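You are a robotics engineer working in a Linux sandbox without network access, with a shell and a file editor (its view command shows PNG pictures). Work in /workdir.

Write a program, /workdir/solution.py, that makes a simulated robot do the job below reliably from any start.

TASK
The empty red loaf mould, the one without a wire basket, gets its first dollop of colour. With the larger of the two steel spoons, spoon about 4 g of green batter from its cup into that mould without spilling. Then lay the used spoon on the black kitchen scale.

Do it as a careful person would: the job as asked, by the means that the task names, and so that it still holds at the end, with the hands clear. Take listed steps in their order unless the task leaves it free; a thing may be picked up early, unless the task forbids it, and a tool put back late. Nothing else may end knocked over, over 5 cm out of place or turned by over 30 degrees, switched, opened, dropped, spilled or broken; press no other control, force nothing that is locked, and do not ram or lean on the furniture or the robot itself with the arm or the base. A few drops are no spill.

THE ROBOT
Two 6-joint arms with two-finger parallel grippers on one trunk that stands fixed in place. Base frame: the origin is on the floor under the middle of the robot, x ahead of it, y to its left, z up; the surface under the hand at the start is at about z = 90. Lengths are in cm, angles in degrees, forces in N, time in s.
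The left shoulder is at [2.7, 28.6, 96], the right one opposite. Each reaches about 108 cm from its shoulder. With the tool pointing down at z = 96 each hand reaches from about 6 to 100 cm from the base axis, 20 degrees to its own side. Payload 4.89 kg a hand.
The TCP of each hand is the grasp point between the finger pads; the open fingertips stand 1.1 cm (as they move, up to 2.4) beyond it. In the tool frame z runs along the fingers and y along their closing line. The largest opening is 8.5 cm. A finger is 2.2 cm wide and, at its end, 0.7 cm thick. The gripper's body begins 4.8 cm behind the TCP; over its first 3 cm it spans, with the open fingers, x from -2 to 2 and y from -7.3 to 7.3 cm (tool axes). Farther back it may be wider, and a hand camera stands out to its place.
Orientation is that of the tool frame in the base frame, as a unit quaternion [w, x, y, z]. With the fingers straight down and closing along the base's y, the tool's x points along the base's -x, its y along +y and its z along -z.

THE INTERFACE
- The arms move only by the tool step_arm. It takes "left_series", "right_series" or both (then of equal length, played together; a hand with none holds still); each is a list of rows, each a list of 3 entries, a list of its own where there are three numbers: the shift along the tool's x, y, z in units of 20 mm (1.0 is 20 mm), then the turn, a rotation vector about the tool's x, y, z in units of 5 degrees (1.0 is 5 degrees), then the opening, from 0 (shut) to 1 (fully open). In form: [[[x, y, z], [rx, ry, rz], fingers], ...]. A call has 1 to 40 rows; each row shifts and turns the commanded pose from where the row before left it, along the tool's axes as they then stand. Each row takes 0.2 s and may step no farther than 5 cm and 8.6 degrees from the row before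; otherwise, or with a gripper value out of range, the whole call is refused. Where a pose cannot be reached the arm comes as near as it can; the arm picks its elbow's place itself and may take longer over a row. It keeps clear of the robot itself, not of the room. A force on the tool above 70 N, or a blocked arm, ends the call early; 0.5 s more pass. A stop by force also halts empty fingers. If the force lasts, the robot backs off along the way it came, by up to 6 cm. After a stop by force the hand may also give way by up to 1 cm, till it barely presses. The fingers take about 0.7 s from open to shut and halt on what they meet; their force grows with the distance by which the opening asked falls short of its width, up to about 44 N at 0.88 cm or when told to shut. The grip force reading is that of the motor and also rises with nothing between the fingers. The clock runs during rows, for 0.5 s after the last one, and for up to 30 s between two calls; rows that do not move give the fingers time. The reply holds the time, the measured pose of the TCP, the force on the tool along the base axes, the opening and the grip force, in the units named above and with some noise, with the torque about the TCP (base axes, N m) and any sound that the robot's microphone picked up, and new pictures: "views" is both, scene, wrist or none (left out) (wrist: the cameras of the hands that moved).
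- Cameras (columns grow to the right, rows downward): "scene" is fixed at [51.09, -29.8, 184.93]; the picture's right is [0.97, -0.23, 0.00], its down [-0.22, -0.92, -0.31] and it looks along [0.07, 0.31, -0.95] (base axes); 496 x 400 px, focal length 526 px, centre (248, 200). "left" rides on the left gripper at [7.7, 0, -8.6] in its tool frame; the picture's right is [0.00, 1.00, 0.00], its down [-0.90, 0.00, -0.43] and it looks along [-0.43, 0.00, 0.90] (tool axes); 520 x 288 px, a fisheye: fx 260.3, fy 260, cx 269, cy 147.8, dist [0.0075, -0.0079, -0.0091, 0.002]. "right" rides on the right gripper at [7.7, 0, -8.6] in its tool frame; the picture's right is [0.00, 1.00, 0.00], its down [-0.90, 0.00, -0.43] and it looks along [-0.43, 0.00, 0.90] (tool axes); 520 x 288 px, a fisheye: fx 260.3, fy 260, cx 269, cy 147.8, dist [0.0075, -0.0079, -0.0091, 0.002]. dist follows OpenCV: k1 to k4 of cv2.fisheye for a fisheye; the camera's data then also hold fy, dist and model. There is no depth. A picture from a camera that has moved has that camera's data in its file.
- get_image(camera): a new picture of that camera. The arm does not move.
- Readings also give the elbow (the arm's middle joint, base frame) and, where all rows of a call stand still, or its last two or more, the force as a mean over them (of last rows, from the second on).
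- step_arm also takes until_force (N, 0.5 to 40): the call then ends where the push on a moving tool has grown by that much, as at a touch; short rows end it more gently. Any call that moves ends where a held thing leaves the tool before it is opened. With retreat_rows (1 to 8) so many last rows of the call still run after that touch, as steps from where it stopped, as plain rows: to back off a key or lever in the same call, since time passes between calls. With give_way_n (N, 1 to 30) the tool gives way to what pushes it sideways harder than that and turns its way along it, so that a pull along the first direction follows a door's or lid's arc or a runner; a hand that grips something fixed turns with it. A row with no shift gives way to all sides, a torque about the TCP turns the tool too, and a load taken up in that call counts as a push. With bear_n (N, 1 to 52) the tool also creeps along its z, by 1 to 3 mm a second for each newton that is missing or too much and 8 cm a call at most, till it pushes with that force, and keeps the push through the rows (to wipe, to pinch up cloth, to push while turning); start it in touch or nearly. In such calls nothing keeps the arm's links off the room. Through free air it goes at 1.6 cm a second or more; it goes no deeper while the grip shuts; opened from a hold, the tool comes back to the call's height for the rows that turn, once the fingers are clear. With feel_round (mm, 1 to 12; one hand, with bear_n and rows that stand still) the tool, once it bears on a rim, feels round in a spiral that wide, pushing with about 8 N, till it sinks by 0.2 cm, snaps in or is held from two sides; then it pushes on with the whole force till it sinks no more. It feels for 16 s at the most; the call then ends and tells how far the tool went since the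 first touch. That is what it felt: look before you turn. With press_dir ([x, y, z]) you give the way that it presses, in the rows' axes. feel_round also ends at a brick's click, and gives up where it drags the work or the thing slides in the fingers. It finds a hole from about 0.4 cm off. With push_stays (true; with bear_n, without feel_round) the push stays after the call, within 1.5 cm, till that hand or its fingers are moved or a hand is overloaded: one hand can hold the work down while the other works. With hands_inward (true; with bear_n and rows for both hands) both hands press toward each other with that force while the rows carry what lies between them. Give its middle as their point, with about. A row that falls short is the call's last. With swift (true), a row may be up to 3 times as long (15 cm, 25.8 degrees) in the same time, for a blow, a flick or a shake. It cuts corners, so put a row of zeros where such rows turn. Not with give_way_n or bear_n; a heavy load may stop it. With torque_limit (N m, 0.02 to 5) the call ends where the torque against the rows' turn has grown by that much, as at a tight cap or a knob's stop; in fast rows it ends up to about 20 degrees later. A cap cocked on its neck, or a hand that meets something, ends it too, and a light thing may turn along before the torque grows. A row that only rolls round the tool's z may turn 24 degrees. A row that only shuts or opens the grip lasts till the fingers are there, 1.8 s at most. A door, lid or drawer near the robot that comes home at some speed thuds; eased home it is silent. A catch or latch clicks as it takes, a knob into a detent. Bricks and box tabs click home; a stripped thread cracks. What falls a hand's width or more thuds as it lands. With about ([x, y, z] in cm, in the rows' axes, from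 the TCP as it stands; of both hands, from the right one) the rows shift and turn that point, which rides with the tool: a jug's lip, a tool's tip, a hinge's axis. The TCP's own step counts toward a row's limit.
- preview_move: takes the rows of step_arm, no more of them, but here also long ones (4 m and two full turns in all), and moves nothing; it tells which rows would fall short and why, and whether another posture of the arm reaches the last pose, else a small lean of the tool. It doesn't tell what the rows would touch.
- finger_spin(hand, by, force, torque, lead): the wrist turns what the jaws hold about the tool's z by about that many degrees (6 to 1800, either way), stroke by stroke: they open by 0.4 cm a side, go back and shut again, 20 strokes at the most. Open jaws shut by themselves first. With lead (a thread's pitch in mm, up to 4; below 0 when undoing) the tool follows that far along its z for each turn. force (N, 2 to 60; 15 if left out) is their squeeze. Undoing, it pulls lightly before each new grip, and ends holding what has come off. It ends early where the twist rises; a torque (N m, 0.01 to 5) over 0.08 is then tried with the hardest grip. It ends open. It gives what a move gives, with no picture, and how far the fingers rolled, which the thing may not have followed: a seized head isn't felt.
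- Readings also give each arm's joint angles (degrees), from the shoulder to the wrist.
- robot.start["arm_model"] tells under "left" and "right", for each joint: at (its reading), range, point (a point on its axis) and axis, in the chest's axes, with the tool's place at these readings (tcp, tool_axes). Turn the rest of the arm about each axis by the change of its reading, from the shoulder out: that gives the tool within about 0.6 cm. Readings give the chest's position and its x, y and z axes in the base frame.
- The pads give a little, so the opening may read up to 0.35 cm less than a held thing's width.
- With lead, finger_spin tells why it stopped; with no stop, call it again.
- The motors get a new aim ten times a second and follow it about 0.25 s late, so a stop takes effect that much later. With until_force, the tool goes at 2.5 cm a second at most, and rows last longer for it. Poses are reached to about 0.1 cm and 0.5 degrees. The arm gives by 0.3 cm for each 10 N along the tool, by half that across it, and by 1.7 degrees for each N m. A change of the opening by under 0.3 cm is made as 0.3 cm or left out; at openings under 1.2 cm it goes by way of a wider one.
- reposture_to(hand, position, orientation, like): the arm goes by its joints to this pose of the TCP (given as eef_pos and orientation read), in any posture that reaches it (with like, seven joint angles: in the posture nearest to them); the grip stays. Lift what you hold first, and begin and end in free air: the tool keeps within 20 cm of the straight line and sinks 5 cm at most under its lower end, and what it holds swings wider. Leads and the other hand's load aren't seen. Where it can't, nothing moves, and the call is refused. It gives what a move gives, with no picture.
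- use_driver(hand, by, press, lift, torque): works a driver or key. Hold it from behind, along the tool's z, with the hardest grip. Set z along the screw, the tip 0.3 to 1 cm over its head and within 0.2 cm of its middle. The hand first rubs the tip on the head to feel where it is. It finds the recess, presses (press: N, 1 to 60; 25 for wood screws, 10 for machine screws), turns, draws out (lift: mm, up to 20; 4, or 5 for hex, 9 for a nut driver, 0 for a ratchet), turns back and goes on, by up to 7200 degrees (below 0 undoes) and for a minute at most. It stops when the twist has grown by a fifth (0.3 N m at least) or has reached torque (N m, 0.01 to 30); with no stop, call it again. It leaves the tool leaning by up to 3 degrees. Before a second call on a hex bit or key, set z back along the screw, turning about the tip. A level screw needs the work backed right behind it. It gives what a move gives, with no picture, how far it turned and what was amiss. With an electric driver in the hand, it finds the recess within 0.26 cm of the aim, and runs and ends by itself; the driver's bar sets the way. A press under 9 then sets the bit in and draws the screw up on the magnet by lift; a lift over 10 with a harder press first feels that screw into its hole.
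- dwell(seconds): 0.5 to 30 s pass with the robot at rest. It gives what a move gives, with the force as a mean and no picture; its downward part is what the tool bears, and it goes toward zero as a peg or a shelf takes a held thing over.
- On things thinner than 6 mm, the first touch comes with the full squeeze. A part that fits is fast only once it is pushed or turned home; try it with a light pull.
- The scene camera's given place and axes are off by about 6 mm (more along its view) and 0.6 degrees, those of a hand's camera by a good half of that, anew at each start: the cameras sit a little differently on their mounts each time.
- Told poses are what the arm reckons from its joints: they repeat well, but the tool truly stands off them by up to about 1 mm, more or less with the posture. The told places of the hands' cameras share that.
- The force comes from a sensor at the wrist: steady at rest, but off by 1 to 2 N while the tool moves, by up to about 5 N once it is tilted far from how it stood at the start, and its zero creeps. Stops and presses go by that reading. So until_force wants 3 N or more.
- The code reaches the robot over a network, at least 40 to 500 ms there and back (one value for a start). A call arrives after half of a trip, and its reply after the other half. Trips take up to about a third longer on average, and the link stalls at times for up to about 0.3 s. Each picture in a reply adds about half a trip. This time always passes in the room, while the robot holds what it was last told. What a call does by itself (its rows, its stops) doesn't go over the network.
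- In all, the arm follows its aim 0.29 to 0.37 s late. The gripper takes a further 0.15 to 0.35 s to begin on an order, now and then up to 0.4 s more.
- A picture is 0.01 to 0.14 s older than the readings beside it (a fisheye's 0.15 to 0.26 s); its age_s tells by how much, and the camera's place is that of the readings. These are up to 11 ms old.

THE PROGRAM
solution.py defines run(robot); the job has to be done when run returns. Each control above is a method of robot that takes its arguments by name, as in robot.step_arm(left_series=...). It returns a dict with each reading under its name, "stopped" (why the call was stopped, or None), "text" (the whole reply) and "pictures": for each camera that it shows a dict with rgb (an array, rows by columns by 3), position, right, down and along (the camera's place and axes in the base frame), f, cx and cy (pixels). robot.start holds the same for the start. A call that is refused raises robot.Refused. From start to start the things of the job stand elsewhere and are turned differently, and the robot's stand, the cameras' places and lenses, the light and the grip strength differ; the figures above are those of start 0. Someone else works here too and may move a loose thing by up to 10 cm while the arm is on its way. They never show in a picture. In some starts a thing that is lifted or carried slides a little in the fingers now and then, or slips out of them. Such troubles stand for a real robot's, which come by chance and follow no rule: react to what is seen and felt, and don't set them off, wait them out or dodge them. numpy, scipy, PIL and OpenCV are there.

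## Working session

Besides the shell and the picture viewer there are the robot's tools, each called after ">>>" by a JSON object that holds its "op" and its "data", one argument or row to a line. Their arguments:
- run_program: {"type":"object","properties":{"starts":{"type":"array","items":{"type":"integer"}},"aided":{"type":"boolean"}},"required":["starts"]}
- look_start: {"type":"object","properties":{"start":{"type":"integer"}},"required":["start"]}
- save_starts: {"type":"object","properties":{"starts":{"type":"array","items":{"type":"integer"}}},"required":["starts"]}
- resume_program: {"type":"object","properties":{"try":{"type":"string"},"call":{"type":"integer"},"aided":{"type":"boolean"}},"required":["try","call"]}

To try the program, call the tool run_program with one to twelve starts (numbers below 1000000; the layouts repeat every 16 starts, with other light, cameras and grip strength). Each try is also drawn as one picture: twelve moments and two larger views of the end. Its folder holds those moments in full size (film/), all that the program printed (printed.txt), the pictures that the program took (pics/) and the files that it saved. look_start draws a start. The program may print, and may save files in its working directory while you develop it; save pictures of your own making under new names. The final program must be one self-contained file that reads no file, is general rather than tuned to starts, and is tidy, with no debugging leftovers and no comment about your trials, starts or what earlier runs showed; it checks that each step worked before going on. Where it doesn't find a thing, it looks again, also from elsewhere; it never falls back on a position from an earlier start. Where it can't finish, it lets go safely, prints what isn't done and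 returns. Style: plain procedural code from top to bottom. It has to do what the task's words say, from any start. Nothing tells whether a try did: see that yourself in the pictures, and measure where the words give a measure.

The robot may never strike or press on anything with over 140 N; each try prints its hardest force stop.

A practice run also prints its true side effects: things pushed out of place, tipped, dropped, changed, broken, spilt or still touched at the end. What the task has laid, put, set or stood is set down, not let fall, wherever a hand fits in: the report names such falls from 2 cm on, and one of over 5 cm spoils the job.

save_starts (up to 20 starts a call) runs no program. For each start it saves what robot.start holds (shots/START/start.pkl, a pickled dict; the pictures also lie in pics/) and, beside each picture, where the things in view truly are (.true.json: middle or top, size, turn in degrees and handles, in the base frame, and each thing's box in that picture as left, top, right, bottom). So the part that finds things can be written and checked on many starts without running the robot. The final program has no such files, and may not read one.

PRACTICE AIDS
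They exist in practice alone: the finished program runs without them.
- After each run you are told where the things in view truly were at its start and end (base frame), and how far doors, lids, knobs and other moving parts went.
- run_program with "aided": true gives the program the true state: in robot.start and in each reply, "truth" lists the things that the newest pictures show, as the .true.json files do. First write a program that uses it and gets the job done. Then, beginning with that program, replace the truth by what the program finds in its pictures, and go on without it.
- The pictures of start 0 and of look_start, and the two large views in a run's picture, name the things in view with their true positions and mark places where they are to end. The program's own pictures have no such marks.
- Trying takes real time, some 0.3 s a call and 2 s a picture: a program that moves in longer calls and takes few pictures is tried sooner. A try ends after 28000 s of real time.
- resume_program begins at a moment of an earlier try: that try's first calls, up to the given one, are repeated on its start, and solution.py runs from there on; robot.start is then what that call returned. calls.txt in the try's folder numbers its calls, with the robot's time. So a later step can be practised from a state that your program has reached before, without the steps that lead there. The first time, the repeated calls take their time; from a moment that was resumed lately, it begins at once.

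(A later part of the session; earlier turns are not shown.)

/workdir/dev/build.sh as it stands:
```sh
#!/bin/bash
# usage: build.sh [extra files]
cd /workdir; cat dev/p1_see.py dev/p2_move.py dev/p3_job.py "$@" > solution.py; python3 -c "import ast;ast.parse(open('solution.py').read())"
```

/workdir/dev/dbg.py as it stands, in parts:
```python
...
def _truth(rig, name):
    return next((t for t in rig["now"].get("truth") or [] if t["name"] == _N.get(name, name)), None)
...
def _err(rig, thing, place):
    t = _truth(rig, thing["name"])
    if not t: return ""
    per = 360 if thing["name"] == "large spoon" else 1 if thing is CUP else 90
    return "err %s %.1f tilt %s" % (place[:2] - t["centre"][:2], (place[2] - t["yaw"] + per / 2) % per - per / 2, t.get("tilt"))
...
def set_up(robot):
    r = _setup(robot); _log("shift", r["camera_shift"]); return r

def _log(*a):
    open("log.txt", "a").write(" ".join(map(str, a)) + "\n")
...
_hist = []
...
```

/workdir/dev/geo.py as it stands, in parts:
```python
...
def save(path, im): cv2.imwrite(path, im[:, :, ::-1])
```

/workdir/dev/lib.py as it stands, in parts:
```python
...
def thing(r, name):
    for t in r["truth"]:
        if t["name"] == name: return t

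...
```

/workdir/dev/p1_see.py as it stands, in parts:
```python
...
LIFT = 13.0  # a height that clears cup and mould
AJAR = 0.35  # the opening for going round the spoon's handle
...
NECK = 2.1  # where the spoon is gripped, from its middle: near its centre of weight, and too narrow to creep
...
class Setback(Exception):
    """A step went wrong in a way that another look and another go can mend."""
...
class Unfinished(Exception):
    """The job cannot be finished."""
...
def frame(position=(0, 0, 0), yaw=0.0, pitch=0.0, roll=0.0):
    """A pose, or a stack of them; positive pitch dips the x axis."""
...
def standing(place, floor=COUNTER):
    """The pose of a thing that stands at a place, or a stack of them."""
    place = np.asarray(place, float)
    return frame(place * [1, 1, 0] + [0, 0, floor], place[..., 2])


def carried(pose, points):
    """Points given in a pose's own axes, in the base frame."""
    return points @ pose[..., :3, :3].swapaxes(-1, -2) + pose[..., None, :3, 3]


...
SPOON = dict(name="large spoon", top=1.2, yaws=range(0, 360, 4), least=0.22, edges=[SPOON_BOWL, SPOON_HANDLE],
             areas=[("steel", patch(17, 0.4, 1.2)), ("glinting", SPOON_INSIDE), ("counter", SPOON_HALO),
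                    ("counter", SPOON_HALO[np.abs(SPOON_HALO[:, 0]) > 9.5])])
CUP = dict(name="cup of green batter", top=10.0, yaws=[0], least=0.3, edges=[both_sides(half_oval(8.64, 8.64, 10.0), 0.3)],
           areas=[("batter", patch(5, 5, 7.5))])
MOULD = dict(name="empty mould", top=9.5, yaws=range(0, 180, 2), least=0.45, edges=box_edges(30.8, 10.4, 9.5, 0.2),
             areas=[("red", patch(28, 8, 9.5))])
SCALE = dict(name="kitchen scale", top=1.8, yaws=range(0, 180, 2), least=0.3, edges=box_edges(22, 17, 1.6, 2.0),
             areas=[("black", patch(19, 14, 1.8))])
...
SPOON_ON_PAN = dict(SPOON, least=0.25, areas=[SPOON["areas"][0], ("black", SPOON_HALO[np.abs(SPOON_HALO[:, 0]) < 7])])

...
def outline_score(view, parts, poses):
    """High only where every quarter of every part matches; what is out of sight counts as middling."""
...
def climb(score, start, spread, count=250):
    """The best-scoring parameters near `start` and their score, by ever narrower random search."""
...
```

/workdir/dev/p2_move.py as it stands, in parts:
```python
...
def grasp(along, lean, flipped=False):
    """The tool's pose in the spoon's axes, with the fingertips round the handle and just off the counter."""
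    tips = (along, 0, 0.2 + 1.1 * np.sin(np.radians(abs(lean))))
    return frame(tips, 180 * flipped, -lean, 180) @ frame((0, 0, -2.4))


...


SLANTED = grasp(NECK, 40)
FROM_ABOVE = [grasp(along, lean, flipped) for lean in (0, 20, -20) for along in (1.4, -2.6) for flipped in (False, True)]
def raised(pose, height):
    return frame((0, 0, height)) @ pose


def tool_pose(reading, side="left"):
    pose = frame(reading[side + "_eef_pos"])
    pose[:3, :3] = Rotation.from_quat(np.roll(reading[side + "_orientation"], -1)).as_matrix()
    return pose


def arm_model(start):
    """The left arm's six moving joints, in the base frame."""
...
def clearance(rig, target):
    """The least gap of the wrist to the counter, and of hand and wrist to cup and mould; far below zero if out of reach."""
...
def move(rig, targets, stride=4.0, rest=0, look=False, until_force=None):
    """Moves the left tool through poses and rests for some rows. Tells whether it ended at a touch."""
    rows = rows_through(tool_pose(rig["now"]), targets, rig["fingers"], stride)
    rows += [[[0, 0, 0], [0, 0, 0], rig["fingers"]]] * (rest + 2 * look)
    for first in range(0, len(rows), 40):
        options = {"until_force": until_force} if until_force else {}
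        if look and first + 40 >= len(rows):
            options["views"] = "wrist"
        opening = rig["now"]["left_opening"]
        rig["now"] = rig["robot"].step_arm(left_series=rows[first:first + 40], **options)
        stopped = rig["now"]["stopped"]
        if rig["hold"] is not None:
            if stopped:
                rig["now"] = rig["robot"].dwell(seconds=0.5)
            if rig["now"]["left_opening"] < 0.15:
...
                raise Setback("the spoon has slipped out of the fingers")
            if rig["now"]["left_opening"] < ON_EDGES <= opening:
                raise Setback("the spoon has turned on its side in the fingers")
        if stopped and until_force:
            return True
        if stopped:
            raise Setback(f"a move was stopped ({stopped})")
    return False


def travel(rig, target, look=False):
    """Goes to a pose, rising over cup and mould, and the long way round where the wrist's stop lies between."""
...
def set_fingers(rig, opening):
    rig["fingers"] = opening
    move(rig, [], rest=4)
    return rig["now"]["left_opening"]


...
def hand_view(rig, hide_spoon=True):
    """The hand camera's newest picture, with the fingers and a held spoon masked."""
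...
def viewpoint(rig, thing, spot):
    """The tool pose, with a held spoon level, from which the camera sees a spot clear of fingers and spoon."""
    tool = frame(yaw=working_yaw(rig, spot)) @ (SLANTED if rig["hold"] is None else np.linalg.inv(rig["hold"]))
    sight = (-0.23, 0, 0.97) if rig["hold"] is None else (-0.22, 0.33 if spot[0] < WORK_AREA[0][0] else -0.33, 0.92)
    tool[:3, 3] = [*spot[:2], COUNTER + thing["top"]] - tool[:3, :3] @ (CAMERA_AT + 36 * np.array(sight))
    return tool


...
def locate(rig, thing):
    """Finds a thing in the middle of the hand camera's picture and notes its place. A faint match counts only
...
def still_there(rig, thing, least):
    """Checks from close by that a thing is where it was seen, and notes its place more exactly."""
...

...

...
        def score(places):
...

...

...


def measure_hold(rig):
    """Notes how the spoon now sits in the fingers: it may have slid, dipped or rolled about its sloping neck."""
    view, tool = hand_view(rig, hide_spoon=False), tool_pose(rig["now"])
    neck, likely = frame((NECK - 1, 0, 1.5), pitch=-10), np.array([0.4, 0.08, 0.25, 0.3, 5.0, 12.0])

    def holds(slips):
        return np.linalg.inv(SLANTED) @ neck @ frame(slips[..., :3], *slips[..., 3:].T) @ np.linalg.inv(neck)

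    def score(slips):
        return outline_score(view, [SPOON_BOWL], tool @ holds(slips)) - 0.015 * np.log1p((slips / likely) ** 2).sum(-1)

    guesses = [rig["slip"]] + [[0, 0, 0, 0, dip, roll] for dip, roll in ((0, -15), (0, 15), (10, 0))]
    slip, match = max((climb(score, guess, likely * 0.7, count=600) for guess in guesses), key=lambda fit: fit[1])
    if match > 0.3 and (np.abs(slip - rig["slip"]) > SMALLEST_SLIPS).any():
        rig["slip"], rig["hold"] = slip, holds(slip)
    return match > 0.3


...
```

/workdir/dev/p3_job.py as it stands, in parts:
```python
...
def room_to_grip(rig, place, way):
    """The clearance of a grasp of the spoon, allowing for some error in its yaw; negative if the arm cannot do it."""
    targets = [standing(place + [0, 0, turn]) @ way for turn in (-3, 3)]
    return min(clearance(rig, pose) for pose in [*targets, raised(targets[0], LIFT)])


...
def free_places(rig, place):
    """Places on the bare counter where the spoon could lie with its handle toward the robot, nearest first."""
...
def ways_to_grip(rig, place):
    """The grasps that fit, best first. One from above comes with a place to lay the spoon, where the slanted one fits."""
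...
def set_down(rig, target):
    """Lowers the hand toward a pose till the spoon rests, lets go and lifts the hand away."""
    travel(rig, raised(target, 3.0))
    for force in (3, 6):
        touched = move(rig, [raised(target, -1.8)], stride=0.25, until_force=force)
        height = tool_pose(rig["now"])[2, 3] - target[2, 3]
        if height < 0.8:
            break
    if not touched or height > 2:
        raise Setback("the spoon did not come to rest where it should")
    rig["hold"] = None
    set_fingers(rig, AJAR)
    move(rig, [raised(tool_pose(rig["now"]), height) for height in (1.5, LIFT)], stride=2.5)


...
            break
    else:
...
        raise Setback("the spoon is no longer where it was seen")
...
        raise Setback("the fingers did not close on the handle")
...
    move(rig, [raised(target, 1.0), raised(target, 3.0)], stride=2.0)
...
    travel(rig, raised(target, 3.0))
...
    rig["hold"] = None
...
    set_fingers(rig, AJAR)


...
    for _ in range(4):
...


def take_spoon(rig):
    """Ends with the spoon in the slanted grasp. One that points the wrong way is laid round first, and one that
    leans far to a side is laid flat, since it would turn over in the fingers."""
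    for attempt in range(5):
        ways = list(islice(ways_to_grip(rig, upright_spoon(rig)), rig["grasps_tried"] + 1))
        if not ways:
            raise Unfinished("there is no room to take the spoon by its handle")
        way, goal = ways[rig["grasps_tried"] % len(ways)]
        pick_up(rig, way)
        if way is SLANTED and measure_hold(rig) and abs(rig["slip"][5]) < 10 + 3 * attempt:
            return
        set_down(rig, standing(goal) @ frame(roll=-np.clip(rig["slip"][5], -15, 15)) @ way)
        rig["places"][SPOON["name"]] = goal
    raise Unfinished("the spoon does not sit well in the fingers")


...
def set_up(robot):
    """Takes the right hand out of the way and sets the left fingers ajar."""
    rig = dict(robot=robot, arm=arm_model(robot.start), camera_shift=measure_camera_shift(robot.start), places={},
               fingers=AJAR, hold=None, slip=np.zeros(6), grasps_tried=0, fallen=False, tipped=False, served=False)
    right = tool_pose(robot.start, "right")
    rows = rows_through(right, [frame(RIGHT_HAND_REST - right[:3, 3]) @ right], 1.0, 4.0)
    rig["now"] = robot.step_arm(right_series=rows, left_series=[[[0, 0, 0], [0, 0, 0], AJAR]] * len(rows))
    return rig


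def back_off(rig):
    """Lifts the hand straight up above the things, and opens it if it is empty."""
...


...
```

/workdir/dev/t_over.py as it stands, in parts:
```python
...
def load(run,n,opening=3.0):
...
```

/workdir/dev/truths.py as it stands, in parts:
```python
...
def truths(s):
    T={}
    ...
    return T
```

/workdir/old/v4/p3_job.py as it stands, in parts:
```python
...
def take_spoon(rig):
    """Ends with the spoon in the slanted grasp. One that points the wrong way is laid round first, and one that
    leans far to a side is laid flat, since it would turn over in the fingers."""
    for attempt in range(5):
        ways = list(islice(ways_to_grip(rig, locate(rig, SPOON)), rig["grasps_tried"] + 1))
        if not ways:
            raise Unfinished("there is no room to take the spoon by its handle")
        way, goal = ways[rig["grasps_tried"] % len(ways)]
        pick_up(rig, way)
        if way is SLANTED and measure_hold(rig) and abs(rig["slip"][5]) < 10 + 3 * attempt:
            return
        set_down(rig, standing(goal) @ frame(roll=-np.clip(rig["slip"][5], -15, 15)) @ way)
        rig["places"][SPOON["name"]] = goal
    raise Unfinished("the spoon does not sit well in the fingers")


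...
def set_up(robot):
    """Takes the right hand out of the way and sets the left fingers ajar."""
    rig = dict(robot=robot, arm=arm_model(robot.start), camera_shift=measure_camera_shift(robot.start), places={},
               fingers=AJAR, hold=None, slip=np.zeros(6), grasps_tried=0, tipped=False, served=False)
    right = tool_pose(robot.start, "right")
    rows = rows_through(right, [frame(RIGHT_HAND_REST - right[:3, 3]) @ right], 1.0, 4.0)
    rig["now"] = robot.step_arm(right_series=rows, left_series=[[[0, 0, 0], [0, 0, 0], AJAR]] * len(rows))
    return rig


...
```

View /workdir/v/s110c.png

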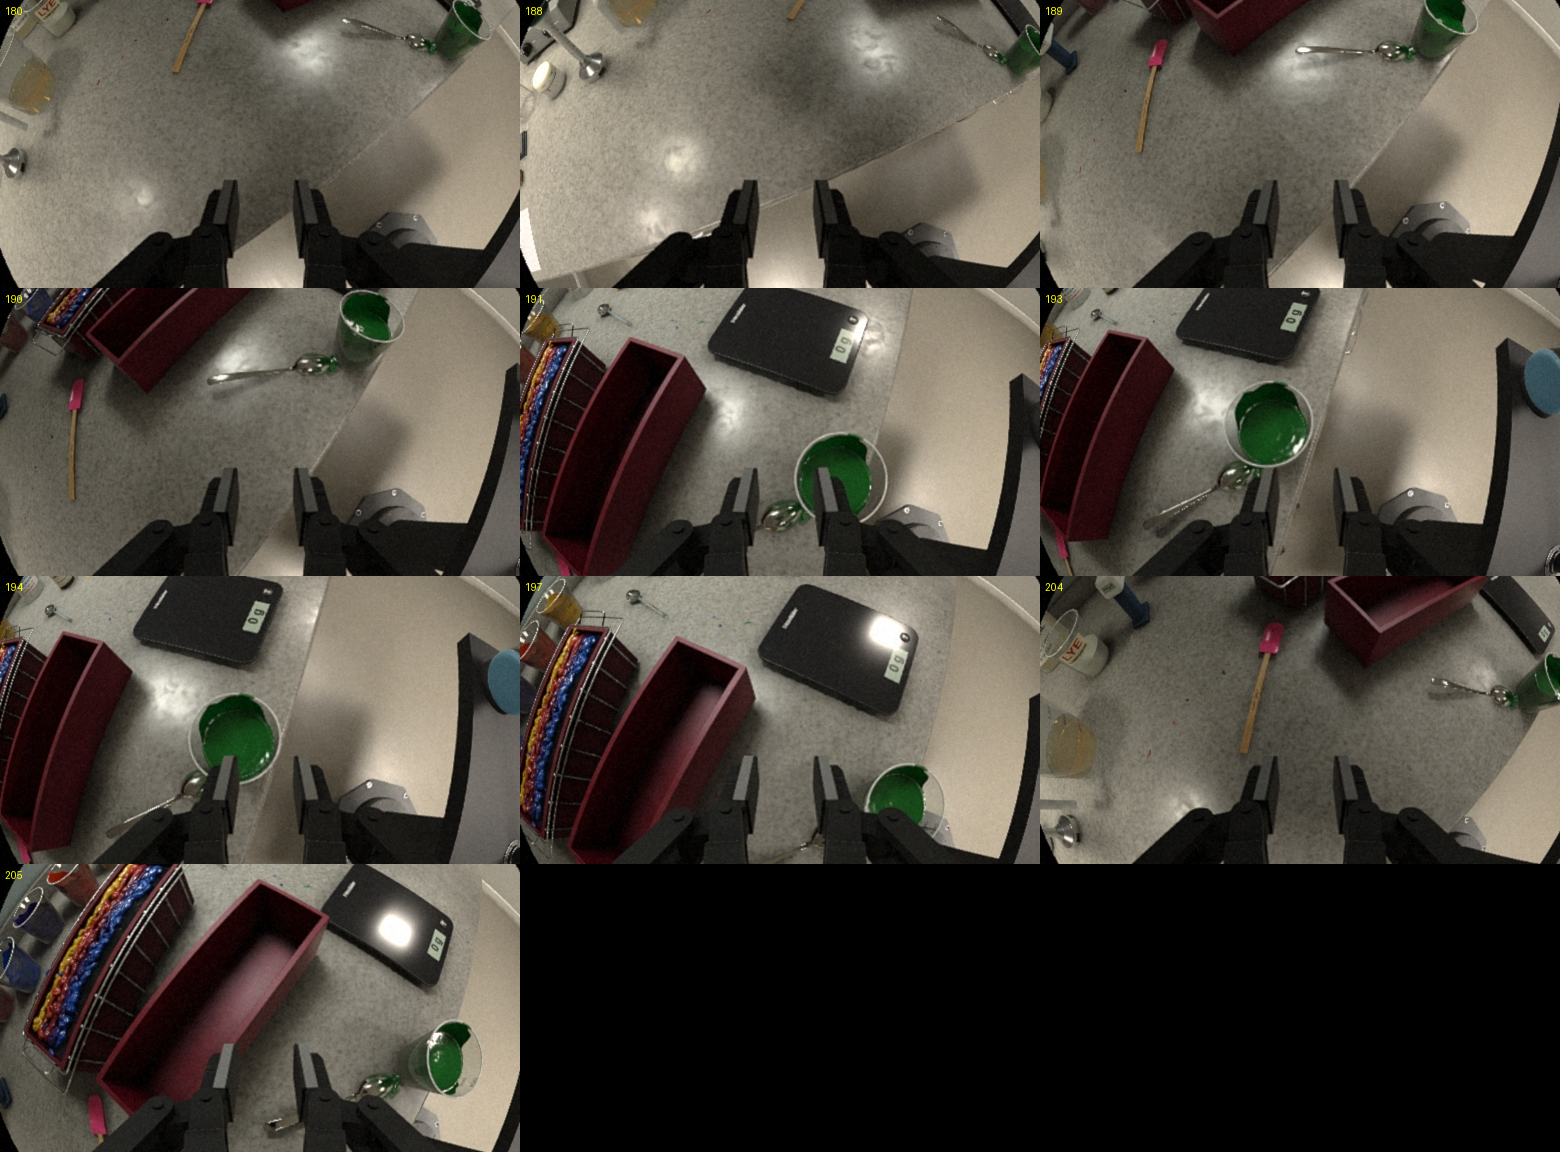

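```bash
cd /workdir; diff <(cat dev/p1_see.py dev/p2_move.py dev/p3_job.py) old/v4/solution.py && echo same; grep -n "taking the spoon\|finding the things\|# -* spooning" dev/p*.py
python3 - <<'E'
import re
def sub(path, old, new):
    s=open(path).read(); assert s.count(old)==1,(path,old,s.count(old)); open(path,'w').write(s.replace(old,new))
def anysub(old,new):
    for p in ('dev/p1_see.py','dev/p2_move.py','dev/p3_job.py'):
        if old in open(p).read(): return sub(p,old,new)
    raise SystemExit('missing '+old)
anysub('''SPOON_ON_PAN = dict(''','''FALLEN_SPOON = dict(SPOON, areas=SPOON["areas"][:3])  # its ends may lie against other things
OVERTURNED_SPOON = dict(SPOON, edges=[carried(frame((0, 0, 1.85), roll=180), part) for part in SPOON["edges"]])
SPOON_ON_PAN = dict(''')
anysub('''SLANTED = grasp(NECK, 40)''','''def grasp_from_side(side, flipped):
    """The tool's pose in the axes of an overturned spoon's place, with one finger under the raised end of the handle."""
    return frame((-7, 0, 1.75), roll=50 * side) @ frame(yaw=180 * flipped, roll=180) @ frame((0, 0, -1.7))


SLANTED = grasp(NECK, 40)''')
anysub('''                rig["hold"] = None
                raise Setback("the spoon has slipped''','''                spoon = tool_pose(rig["now"]) @ rig["hold"]
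                rig["places"][SPOON["name"]] = np.array([*spoon[:2, 3], 0])
                rig.update(hold=None, fallen=True)
                raise Setback("the spoon has slipped''')
anysub('''def measure_hold(rig):''','''def lies_overturned(rig):
    """Finds a fallen spoon and tells from views of both its sides whether it lies hollow side down."""
    seen = locate(rig, FALLEN_SPOON)
    views = [hand_view(rig)]
    for spot in carried(standing(seen), np.array([[0, 10, 0], [0, -10, 0]])):
        if clearance(rig, viewpoint(rig, SPOON, spot)) > 0:
            travel(rig, viewpoint(rig, SPOON, spot), look=True)
            views.append(hand_view(rig))

    def fit(thing):
        def score(places):
            return np.mean([outline_score(view, thing["edges"], standing(places)) for view in views], axis=0)

        return climb(score, seen, [0.5, 0.5, 3], count=600)

    upright, overturned = fit(SPOON), fit(OVERTURNED_SPOON)
    rig["places"][SPOON["name"]] = max(upright, overturned, key=lambda match: match[1])[0]
    return overturned[1] > upright[1]


def measure_hold(rig):''')
anysub('''def take_spoon(rig):''','''def turn_over(rig):
    """Takes an overturned spoon from one side and lays it down from the other, so far rolled that it settles upright."""
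    place = rig["places"][SPOON["name"]]
    for goal, side, flipped in product([place, *free_places(rig, place)[:40]], (1, -1), (False, True)):
        take, lay = grasp_from_side(side, flipped), grasp_from_side(-side, flipped)
        if room_to_grip(rig, place, take) > 0.5 and room_to_grip(rig, goal, lay) > 1.5:
            break
    else:
        raise Unfinished("there is no room to turn the spoon over")
    back = frame((0, 0, -4.5))
    travel(rig, raised(standing(place) @ take @ back, LIFT))
    rig["fingers"] = 0.23
    move(rig, [standing(place) @ take @ back], look=True)
    if not still_there(rig, OVERTURNED_SPOON, 0.35):
        raise Setback("the spoon is no longer where it was seen")
    target = standing(rig["places"][SPOON["name"]]) @ take
    move(rig, [target @ back, target], stride=0.3, until_force=4)
    if not 0.05 < set_fingers(rig, 0.0) < 1.5:
        raise Setback("the fingers did not close on the handle")
    rig["hold"], rig["places"][SPOON["name"]] = np.linalg.inv(lay), goal
    move(rig, [raised(target, 1.0), raised(target, 3.0)], stride=2.0)
    target = standing(goal) @ lay
    travel(rig, raised(target, 3.0))
    move(rig, [target], stride=0.3, until_force=4)
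    rig["hold"] = None
    set_fingers(rig, 0.23)
    move(rig, [target @ back, raised(target @ back, LIFT)], stride=1.5)
    set_fingers(rig, AJAR)


def upright_spoon(rig):
    """The place where the spoon lies hollow side up, after turning it over if it has fallen the other way."""
    if not rig["fallen"]:
        return locate(rig, SPOON)
    for _ in range(4):
        if not lies_overturned(rig):
            return rig["places"][SPOON["name"]]
        turn_over(rig)
    raise Unfinished("the spoon does not stay hollow side up")


def take_spoon(rig):''')
anysub('ways_to_grip(rig, locate(rig, SPOON))','ways_to_grip(rig, upright_spoon(rig))')
anysub('grasps_tried=0, tipped=False','grasps_tried=0, fallen=False, tipped=False')
E
cat > dev/y1.py <<'E'


_to = turn_over
def move(rig, targets, _m=move, **k):
    if _watch: k["look"] = True
    try:
        return _m(rig, targets, **k)
    finally:
        if _watch:
            t = _truth(rig, "spoon") or {}
            print(rig["now"]["t"], np.array(rig["now"]["left_eef_pos"]), "open", rig["now"]["left_opening"], "F", rig["now"]["left_contact_force"], t.get("centre"), t.get("yaw"), t.get("tilt"), str(rig["now"]["stopped"])[:30])
_watch = []
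def turn_over(rig):
    _watch.append(1)
    try: _to(rig)
    finally: _watch.clear()
def run(robot):
    rig = dict(robot=robot, arm=arm_model(robot.start), camera_shift=np.array([0.61, 0.18, -0.59]), now=robot.start,
               places={CUP["name"]: np.array([61.7, -7, 0]), MOULD["name"]: np.array([88.5, 1.7, 90]), SCALE["name"]: np.array([75, -27, 0]), SPOON["name"]: np.array([72, 25, 0.])},
               fingers=AJAR, hold=None, slip=np.zeros(6), grasps_tried=0, fallen=True, tipped=False, served=False)
    for i in range(3):
        try:
            if i: back_off(rig)
            print(upright_spoon(rig), _truth(rig, "spoon")); return
        except Setback as s: print(s)
E
dev/build.sh dev/dbg.py dev/y1.py; python3 -c "
import pickle;d=pickle.load(open('shots/14/start.pkl','rb'));import sys;sys.path.insert(0,'dev');from truths import truths
print({k:(v['centre'],v['yaw']) for k,v in truths(14).items() if k in('empty loaf mould','kitchen scale','cup of green batter')})"
```

```text
same
dev/p2_move.py:160:# ---------------------------------------------------------------- finding the things
dev/p3_job.py:3:# ---------------------------------------------------------------- taking the spoon
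dev/p3_job.py:99:# ---------------------------------------------------------------- spooning
{'cup of green batter': ([61.7, -7.0, 95.0], -110.0), 'empty loaf mould': ([88.5, 1.7, 94.7], -92.0), 'kitchen scale': ([75.0, -27.0, 90.9], -90.0)}
```

>>> {"op": "resume_program", "data": {
  "try": "029_start110",
  "call": 50,
  "aided": true
}}

```text
start 110: the program ran to its end; ended at 233 s after 38 calls; force stops 0; side effects: none; picture: runs/030_start110/film.png
truly, at the start (base frame, cm): spoon middle [62.6, 52.8, 90.9], turned 127.0 degrees; cup of green batter middle [61.7, -7.0, 95.0], turned -110.0 degrees; empty loaf mould middle [88.5, 1.7, 94.7], turned -92.0 degrees; kitchen scale pan top [76.8, -27.0, 91.8], turned -90.0 degrees; kitchen scale tare button middle [66.4, -32.5, 91.9], slid to -0.0 (shut 0.0, open 0.2); kitchen scale middle [75.0, -27.0, 90.9], turned -90.0 degrees
truly, at the end (base frame, cm): spoon middle [78.2, 24.7, 91.0], turned -106.0 degrees; cup of green batter middle [61.7, -7.0, 95.0], turned -110.0 degrees; empty loaf mould middle [88.5, 1.7, 94.7], turned -92.0 degrees; kitchen scale pan top [76.8, -27.0, 91.8], turned -90.0 degrees; pink spatula spoon middle [91.2, 30.8, 90.4], turned -47.0 degrees; rainbow soap loaf middle [106.5, 5.0, 95.2]; wire basket middle [106.4, 5.2, 95.7], turned -79.0 degrees; loaf mould middle [106.5, 5.0, 95.3], turned -79.0 degrees; mixing pitcher middle [100.4, 65.5, 97.8], turned -10.0 degrees; infrared thermometer middle [120.7, 41.7, 97.4], turned -15.0 degrees
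truly, parts that move: kitchen scale tare button slides from 0 (shut) to 2 (open) mm: -0 at the start, -0 to -0 on the way, -0 at the end; key of the stick blender slides from 0 (shut) to 3 (open) mm: -0 at the start, -0 to -0 on the way, -0 at the end; top left drawer unit drawer slides from 0 (shut) to 475 (open) mm: 0 at the start, 0 to 0 on the way, 0 at the end; dial turns from 0 (shut) to 355 (open) degrees: 0 at the start, 0 to 0 on the way, 0 at the end; second left drawer unit drawer slides from 0 (shut) to 475 (open) mm: 0 at the start, 0 to 0 on the way, 0 at the end
153.3 [ 71.54  28.08 108.76] open 3.0 F [2.6, 1.3, 0.2] [74.6, 19.9, 91.0] -101.0 177 None
155.3 [71.58 28.15 95.71] open 2.0 F [2.8, 1.7, 0.7] [74.6, 19.9, 91.0] -101.0 177 None
160.0 [75.23 27.24 92.88] open 2.0 F [2.4, 1.7, 0.4] [74.6, 19.9, 91.0] -101.0 177 None
162.6 [75.23 27.25 92.89] open 0.32 F [2.8, 1.5, 1.1] [74.5, 19.8, 91.5] -101.0 141 None
164.4 [75.25 27.23 95.83] open 0.32 F [2.6, 1.5, -0.8] [74.5, 19.8, 94.3] -101.0 141 None
167.1 [74.24 27.91 98.52] open 0.0 F [2.3, 1.4, 0.3] [76.9, 20.9, 91.0] -100.0 177 None
the spoon has slipped out of the fingers
186.3 [ 73.65  29.1  108.76] open 3.0 F [2.4, 1.4, -0.1] [76.9, 20.9, 91.0] -100.0 177 None
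188.3 [73.79 29.11 95.74] open 2.0 F [2.5, 1.9, 0.6] [76.9, 20.9, 91.0] -100.0 177 None
193.1 [77.59 28.51 92.91] open 2.0 F [2.7, 1.5, -0.2] [76.9, 20.9, 91.0] -100.0 177 None
195.5 [77.59 28.51 92.92] open 0.28 F [2.9, 1.4, 0.5] [76.4, 21.0, 91.6] -103.0 141 None
197.3 [77.67 28.61 95.77] open 0.28 F [2.6, 1.5, -0.8] [77.7, 20.5, 93.0] -97.0 141 None
200.2 [ 76.5   28.84 100.63] open 0.0 F [2.4, 1.9, 0.3] [77.7, 23.3, 91.0] -106.0 177 None
the spoon has slipped out of the fingers
219.2 [ 75.24  31.92 108.76] open 3.0 F [2.6, 1.3, -0.1] [77.7, 23.3, 91.0] -106.0 177 None
221.2 [75.2  31.81 95.69] open 2.0 F [2.9, 1.1, 0.5] [77.7, 23.3, 91.0] -106.0 177 None
225.8 [78.73 30.72 92.85] open 2.0 F [2.0, 1.4, 0.4] [77.7, 23.3, 91.0] -106.0 177 None
228.4 [78.73 30.72 92.89] open 0.32 F [2.8, 1.5, 2.4] [77.6, 23.2, 91.5] -104.0 142 None
230.3 [78.71 30.73 95.85] open 0.32 F [2.5, 2.0, -0.5] [77.4, 23.3, 94.2] -105.0 141 None
233.4 [77.15 31.28 99.83] open 0.0 F [2.5, 1.4, 0.8] [78.2, 24.7, 91.0] -106.0 177 None
the spoon has slipped out of the fingers
```

```bash
cd /workdir; ls runs/030_start110/ runs/030_start110/pics | grep -v json | tr '\n' ' '; cat runs/030_start110/log.txt | head -40; python3 - <<'E'
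from PIL import Image, ImageDraw
import glob,os
fs=sorted(glob.glob('runs/030_start110/pics/*left.png'))[1:17]
W=Image.new('RGB',(390*4,216*4))
for i,f in enumerate(fs):
    im=Image.open(f).convert('RGB').resize((390,216)); ImageDraw.Draw(im).text((5,5),os.path.basename(f),fill=(255,255,0))
    W.paste(im,((i%4)*390,(i//4)*216))
W.save('v/s110d.png')
E
```

```text
runs/030_start110/: calls.txt d01_find_spoon.pkl d02_find_spoon.pkl d03_near_spoon.pkl d04_find_spoon.pkl d05_near_spoon.pkl d06_find_spoon.pkl d07_near_spoon.pkl film film.png log.txt pics printed.txt solution.py  runs/030_start110/pics: 068_left.png 070_left.png 071_left.png 072_left.png 074_scene.png 075_left.png 076_left.png 077_left.png 079_left.png 080_left.png 081_left.png 086_left.png 087_left.png 088_left.png 090_scene.png 091_left.png 092_left.png 093_left.png 095_left.png 096_left.png 097_left.png 102_left.png 103_left.png 104_left.png 105_scene.png 106_left.png 107_left.png 108_left.png 109_left.png 111_left.png 112_left.png find hand large spoon [ 74.93  20.88 252.41] 0.47 next 0.16 err [0.33 0.98] -6.6 tilt 177
find hand large spoon [ 74.87  20.79 253.1 ] 0.47 next 0.16 err [0.27 0.89] -5.9 tilt 177
near large spoon [ 74.89  20.12 256.49] 0.61 err [0.29 0.22] -2.5 tilt 177
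  t 160.0 [75.23 27.24 92.88] open 2.0 0.0 F [2.4, 1.7, 0.4] None
  t 162.6 [75.23 27.25 92.89] open 0.32 21.8 F [2.8, 1.5, 1.1] None
  t 169.2 [74.25 27.9  98.52] open 3.0 0.1 F [2.4, 1.3, 0.3] None
find hand large spoon [ 77.08  21.89 254.21] 0.42 next 0.18 err [0.18 0.99] -5.8 tilt 177
near large spoon [ 77.23  21.46 256.45] 0.64 err [0.33 0.56] -3.6 tilt 177
  t 193.1 [77.59 28.51 92.91] open 2.0 0.0 F [2.7, 1.5, -0.2] None
  t 195.5 [77.59 28.51 92.92] open 0.28 21.6 F [2.9, 1.4, 0.5] None
  t 202.1 [ 76.5   28.84 100.63] open 3.0 0.0 F [2.6, 1.9, 0.2] None
find hand large spoon [ 77.99  23.89 248.72] 0.46 next 0.18 err [0.29 0.59] -5.3 tilt 177
near large spoon [ 77.89  23.67 252.56] 0.61 err [0.19 0.37] -1.4 tilt 177
  t 225.8 [78.73 30.72 92.85] open 2.0 0.1 F [2.0, 1.4, 0.4] None
  t 228.4 [78.73 30.72 92.89] open 0.32 21.8 F [2.8, 1.5, 2.4] None
```

View /workdir/v/s110d.png

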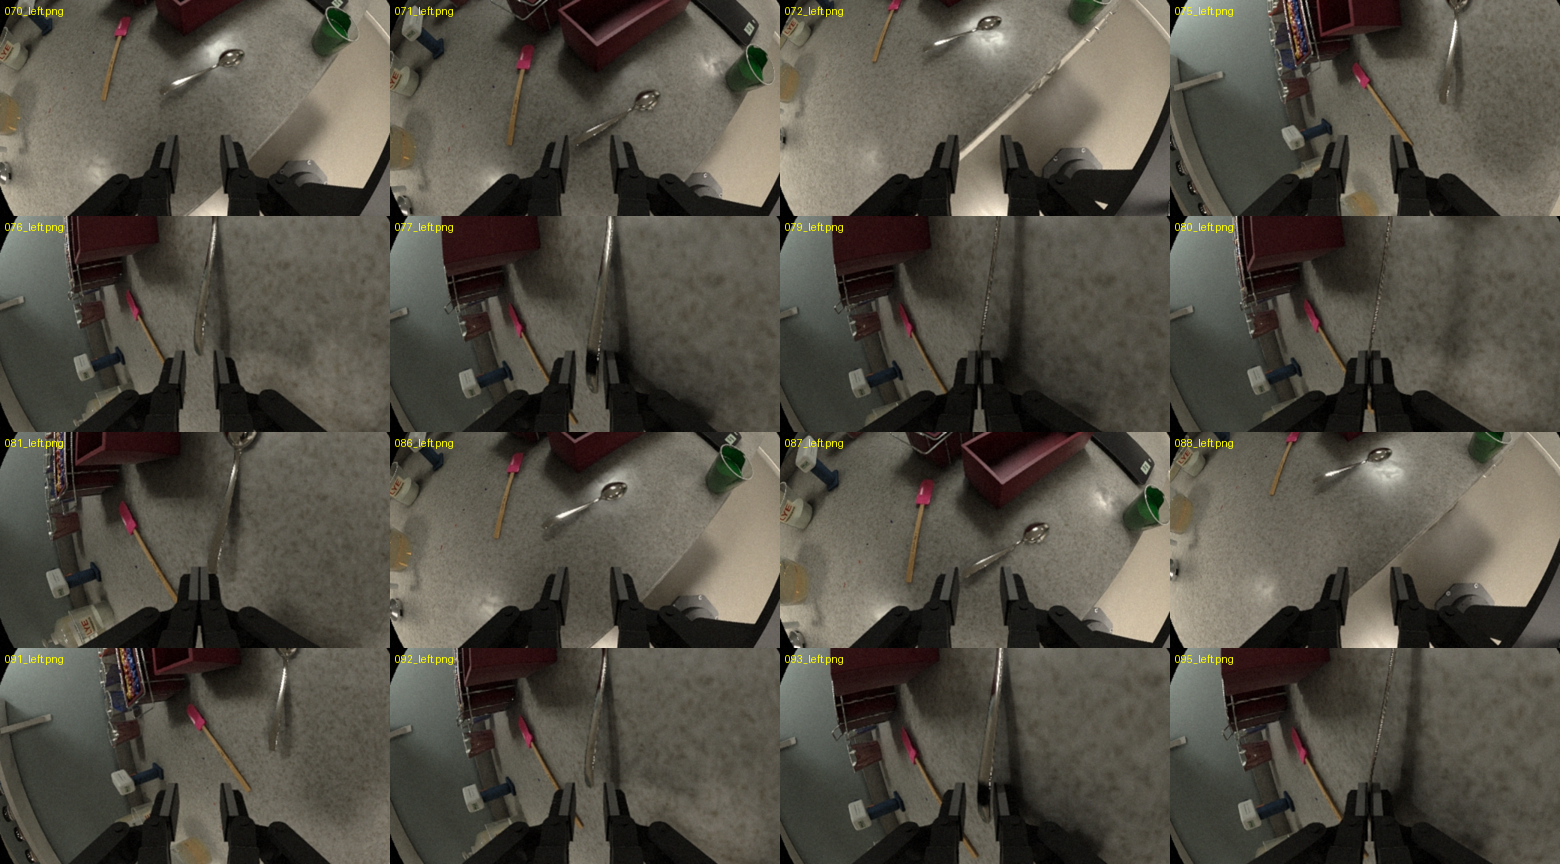

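```bash
cd /workdir; cat > dev/y2.py <<'E'


_to = turn_over
def move(rig, targets, _m=move, **k):
    if _watch: k["look"] = True
    try:
        return _m(rig, targets, **k)
    finally:
        if _watch:
            t = _truth(rig, "spoon") or {}
            _log("W", rig["now"]["t"], np.array(rig["now"]["left_eef_pos"]), "open", rig["now"]["left_opening"], rig["now"]["left_gripper_force"], "F", rig["now"]["left_contact_force"], t.get("centre"), t.get("yaw"), t.get("tilt"), str(rig["now"]["stopped"])[:30])
_watch = []
def turn_over(rig):
    _watch.append(1)
    try: _to(rig)
    finally: _watch.clear()
def overturn(rig):
    global grasp_from_side, OVERTURNED_SPOON
    keep = grasp_from_side, OVERTURNED_SPOON
    grasp_from_side = lambda side, flipped: frame((1.3, 0, 1.75), roll=50 * side) @ frame(yaw=180 * flipped, roll=180) @ frame((0, 0, -1.7))
    OVERTURNED_SPOON = SPOON
    try: _to(rig)
    finally: grasp_from_side, OVERTURNED_SPOON = keep
def run(robot):
    rig = set_up(robot)
    for thing in (SCALE, MOULD, CUP): locate(rig, thing)
    rig["fallen"] = True
    for i in range(6):
        try:
            if i: back_off(rig)
            over = lies_overturned(rig); t = _truth(rig, "spoon")
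            _log("verdict", over, [round(h, 2) for h in _hist[-2:]], _err(rig, SPOON, rig["places"][SPOON["name"]]))
            print(int(over), t and t["tilt"], [round(float(h), 2) for h in _hist[-2:]], end="; ")
            if i < 5: (turn_over if over else overturn)(rig)
        except Setback as s: print(str(s)[:30], end="; ")
E
dev/build.sh dev/dbg.py dev/y2.py
```

```text
(no output)
```

>>> {"op": "run_program", "data": {
  "starts": [100,101,103],
  "aided": true
}}

```text
start 100: the program crashed; ended at 129 s after 40 calls; force stops 0; side effects: none; picture: runs/031_start100/film.png
truly, at the start (base frame, cm): spoon middle [80.8, 50.6, 90.9], turned 131.0 degrees; cup of green batter middle [69.4, 7.3, 95.0], turned -161.0 degrees; empty loaf mould middle [87.9, 1.0, 94.7], turned -91.0 degrees; kitchen scale pan top [76.8, -27.0, 91.8], turned -90.0 degrees; kitchen scale tare button middle [66.4, -32.5, 91.9], slid to -0.0 (shut 0.0, open 0.2); kitchen scale middle [75.0, -27.0, 90.9], turned -90.0 degrees
truly, at the end (base frame, cm): spoon middle [83.5, 54.4, 90.9], turned -26.0 degrees; cup of green batter middle [69.4, 7.3, 95.0], turned -161.0 degrees; empty loaf mould middle [87.9, 1.0, 94.7], turned -91.0 degrees; kitchen scale pan top [76.8, -27.0, 91.8], turned -90.0 degrees; key of the stick blender middle [89.5, 76.0, 120.8], slid to -0.0 (shut 0.0, open 0.3); stick blender middle [92.0, 76.0, 107.0], turned -90.0 degrees; pink spatula spoon middle [91.2, 30.8, 90.4], turned -47.0 degrees; mixing pitcher middle [100.4, 65.4, 97.8], turned -10.0 degrees
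truly, parts that move: kitchen scale tare button slides from 0 (shut) to 2 (open) mm: -0 at the start, -0 to -0 on the way, -0 at the end; key of the stick blender slides from 0 (shut) to 3 (open) mm: -0 at the start, -0 to -0 on the way, -0 at the end; dial turns from 0 (shut) to 355 (open) degrees: 0 at the start, 0 to 0 on the way, 0 at the end; top left drawer unit drawer slides from 0 (shut) to 475 (open) mm: 0 at the start, 0 to 0 on the way, 0 at the end; emulsifying disc turns from 0 (shut) to 360 (open) degrees: 0 at the start, 0 to 0 on the way, 0 at the end; second left drawer unit drawer slides from 0 (shut) to 475 (open) mm: 0 at the start, 0 to 0 on the way, 0 at the end
0 0 [0.53, 0.42]; the spoon has slipped out of t; 0 17 [0.54, 0.43]; 0 17 [0.61, 0.46]; Traceback (most recent call last):
  File "<frozen runpy>", line 203, in _run_module_as_main
  File "<frozen runpy>", line 88, in _run_code
  File "solution.py", line 1015, in run
    if i < 5: (turn_over if over else overturn)(rig)
              ~~~~~~~~~~~~~~~~~~~~~~~~~~~~~~~~~^^^^^
  File "solution.py", line 1003, in overturn
    try: _to(rig)
         ~~~^^^^^
  File "solution.py", line 676, in turn_over
    raise Unfinished("there is no room to turn the spoon over")
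<run_path>.Unfinished: there is no room to turn the spoon over

start 101: the program ran to its end; ended at 202 s after 72 calls; force stops 0; side effects: none; picture: runs/031_start101/film.png
truly, at the start (base frame, cm): spoon middle [63.6, 46.0, 90.9], turned 42.0 degrees; cup of green batter middle [63.3, 18.0, 95.0], turned -171.0 degrees; empty loaf mould middle [85.0, 5.0, 94.7], turned -90.0 degrees; kitchen scale pan top [76.8, -27.0, 91.8], turned -90.0 degrees; kitchen scale tare button middle [66.4, -32.5, 91.9], slid to -0.0 (shut 0.0, open 0.2); kitchen scale middle [75.0, -27.0, 90.9], turned -90.0 degrees; pink spatula spoon middle [91.2, 30.8, 90.4], turned -47.0 degrees
truly, at the end (base frame, cm): spoon middle [71.9, 37.2, 90.9], turned 33.0 degrees; cup of green batter middle [63.3, 18.0, 95.0], turned -171.0 degrees; empty loaf mould middle [85.0, 5.0, 94.7], turned -90.0 degrees; kitchen scale pan top [76.8, -27.0, 91.8], turned -90.0 degrees; pink spatula spoon middle [91.2, 30.8, 90.4], turned -47.0 degrees
truly, parts that move: kitchen scale tare button slides from 0 (shut) to 2 (open) mm: -0 at the start, -0 to -0 on the way, -0 at the end; top left drawer unit drawer slides from 0 (shut) to 475 (open) mm: 0 at the start, 0 to 0 on the way, 0 at the end; key of the stick blender slides from 0 (shut) to 3 (open) mm: -0 at the start, -0 to -0 on the way, -0 at the end
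0 0 [0.44, 0.38]; 0 14 [0.37, 0.32]; 0 0 [0.42, 0.38]; 0 17 [0.41, 0.37]; a pose is out of reach; 0 17 [0.43, 0.36]; a pose is out of reach; 0 17 [0.41, 0.34];

start 103: the program crashed; ended at 155 s after 49 calls; force stops 0; side effects: none; picture: runs/031_start103/film.png
truly, at the start (base frame, cm): spoon middle [90.7, 48.2, 90.9], turned 31.0 degrees; cup of green batter middle [69.3, -9.2, 95.0], turned 135.0 degrees; empty loaf mould middle [85.0, 5.0, 94.7], turned -90.0 degrees; kitchen scale pan top [76.8, -27.0, 91.8], turned -90.0 degrees; kitchen scale tare button middle [66.4, -32.5, 91.9], slid to -0.0 (shut 0.0, open 0.2); kitchen scale middle [75.0, -27.0, 90.9], turned -90.0 degrees
truly, at the end (base frame, cm): spoon middle [95.8, 52.9, 90.9], turned -43.0 degrees; cup of green batter middle [69.3, -9.2, 95.0], turned 135.0 degrees; empty loaf mould middle [85.0, 5.0, 94.7], turned -90.0 degrees; kitchen scale pan top [76.8, -27.0, 91.8], turned -90.0 degrees; key of the stick blender middle [89.5, 76.0, 120.8], slid to -0.0 (shut 0.0, open 0.3); stick blender middle [92.0, 76.0, 107.0], turned -90.0 degrees; mixing pitcher middle [100.4, 65.5, 97.8], turned -10.0 degrees; pink spatula spoon middle [91.2, 30.8, 90.4], turned -47.0 degrees; top left drawer unit drawer middle [82.1, 78.0, 76.5], slid to 0.0 (shut 0.0, open 47.5); dial middle [95.0, 88.0, 94.8], turned to 0.0 degrees (shut 0.0, open 355.0)
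truly, parts that move: kitchen scale tare button slides from 0 (shut) to 2 (open) mm: -0 at the start, -0 to -0 on the way, -0 at the end; key of the stick blender slides from 0 (shut) to 3 (open) mm: -0 at the start, -0 to -0 on the way, -0 at the end; dial turns from 0 (shut) to 355 (open) degrees: 0 at the start, 0 to 0 on the way, 0 at the end; top left drawer unit drawer slides from 0 (shut) to 475 (open) mm: 0 at the start, 0 to 0 on the way, 0 at the end; hot plate stir dial turns from 0 (shut) to 180 (open) degrees: 0 at the start, 0 to 0 on the way, 0 at the end; second left drawer unit drawer slides from 0 (shut) to 475 (open) mm: 0 at the start, 0 to 0 on the way, 0 at the end; hot plate heat dial turns from 270 (shut) to 0 (open) degrees: 270 at the start, 270 to 270 on the way, 270 at the end
1 0 [0.25, 0.25]; the fingers did not close on t; 0 0 [0.43, 0.35]; 0 0 [0.49, 0.36]; Traceback (most recent call last):
  File "<frozen runpy>", line 203, in _run_module_as_main
  File "<frozen runpy>", line 88, in _run_code
  File "solution.py", line 1015, in run
    if i < 5: (turn_over if over else overturn)(rig)
              ~~~~~~~~~~~~~~~~~~~~~~~~~~~~~~~~~^^^^^
  File "solution.py", line 1003, in overturn
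    try: _to(rig)
         ~~~^^^^^
  File "solution.py", line 676, in turn_over
    raise Unfinished("there is no room to turn the spoon over")
<run_path>.Unfinished: there is no room to turn the spoon over
```

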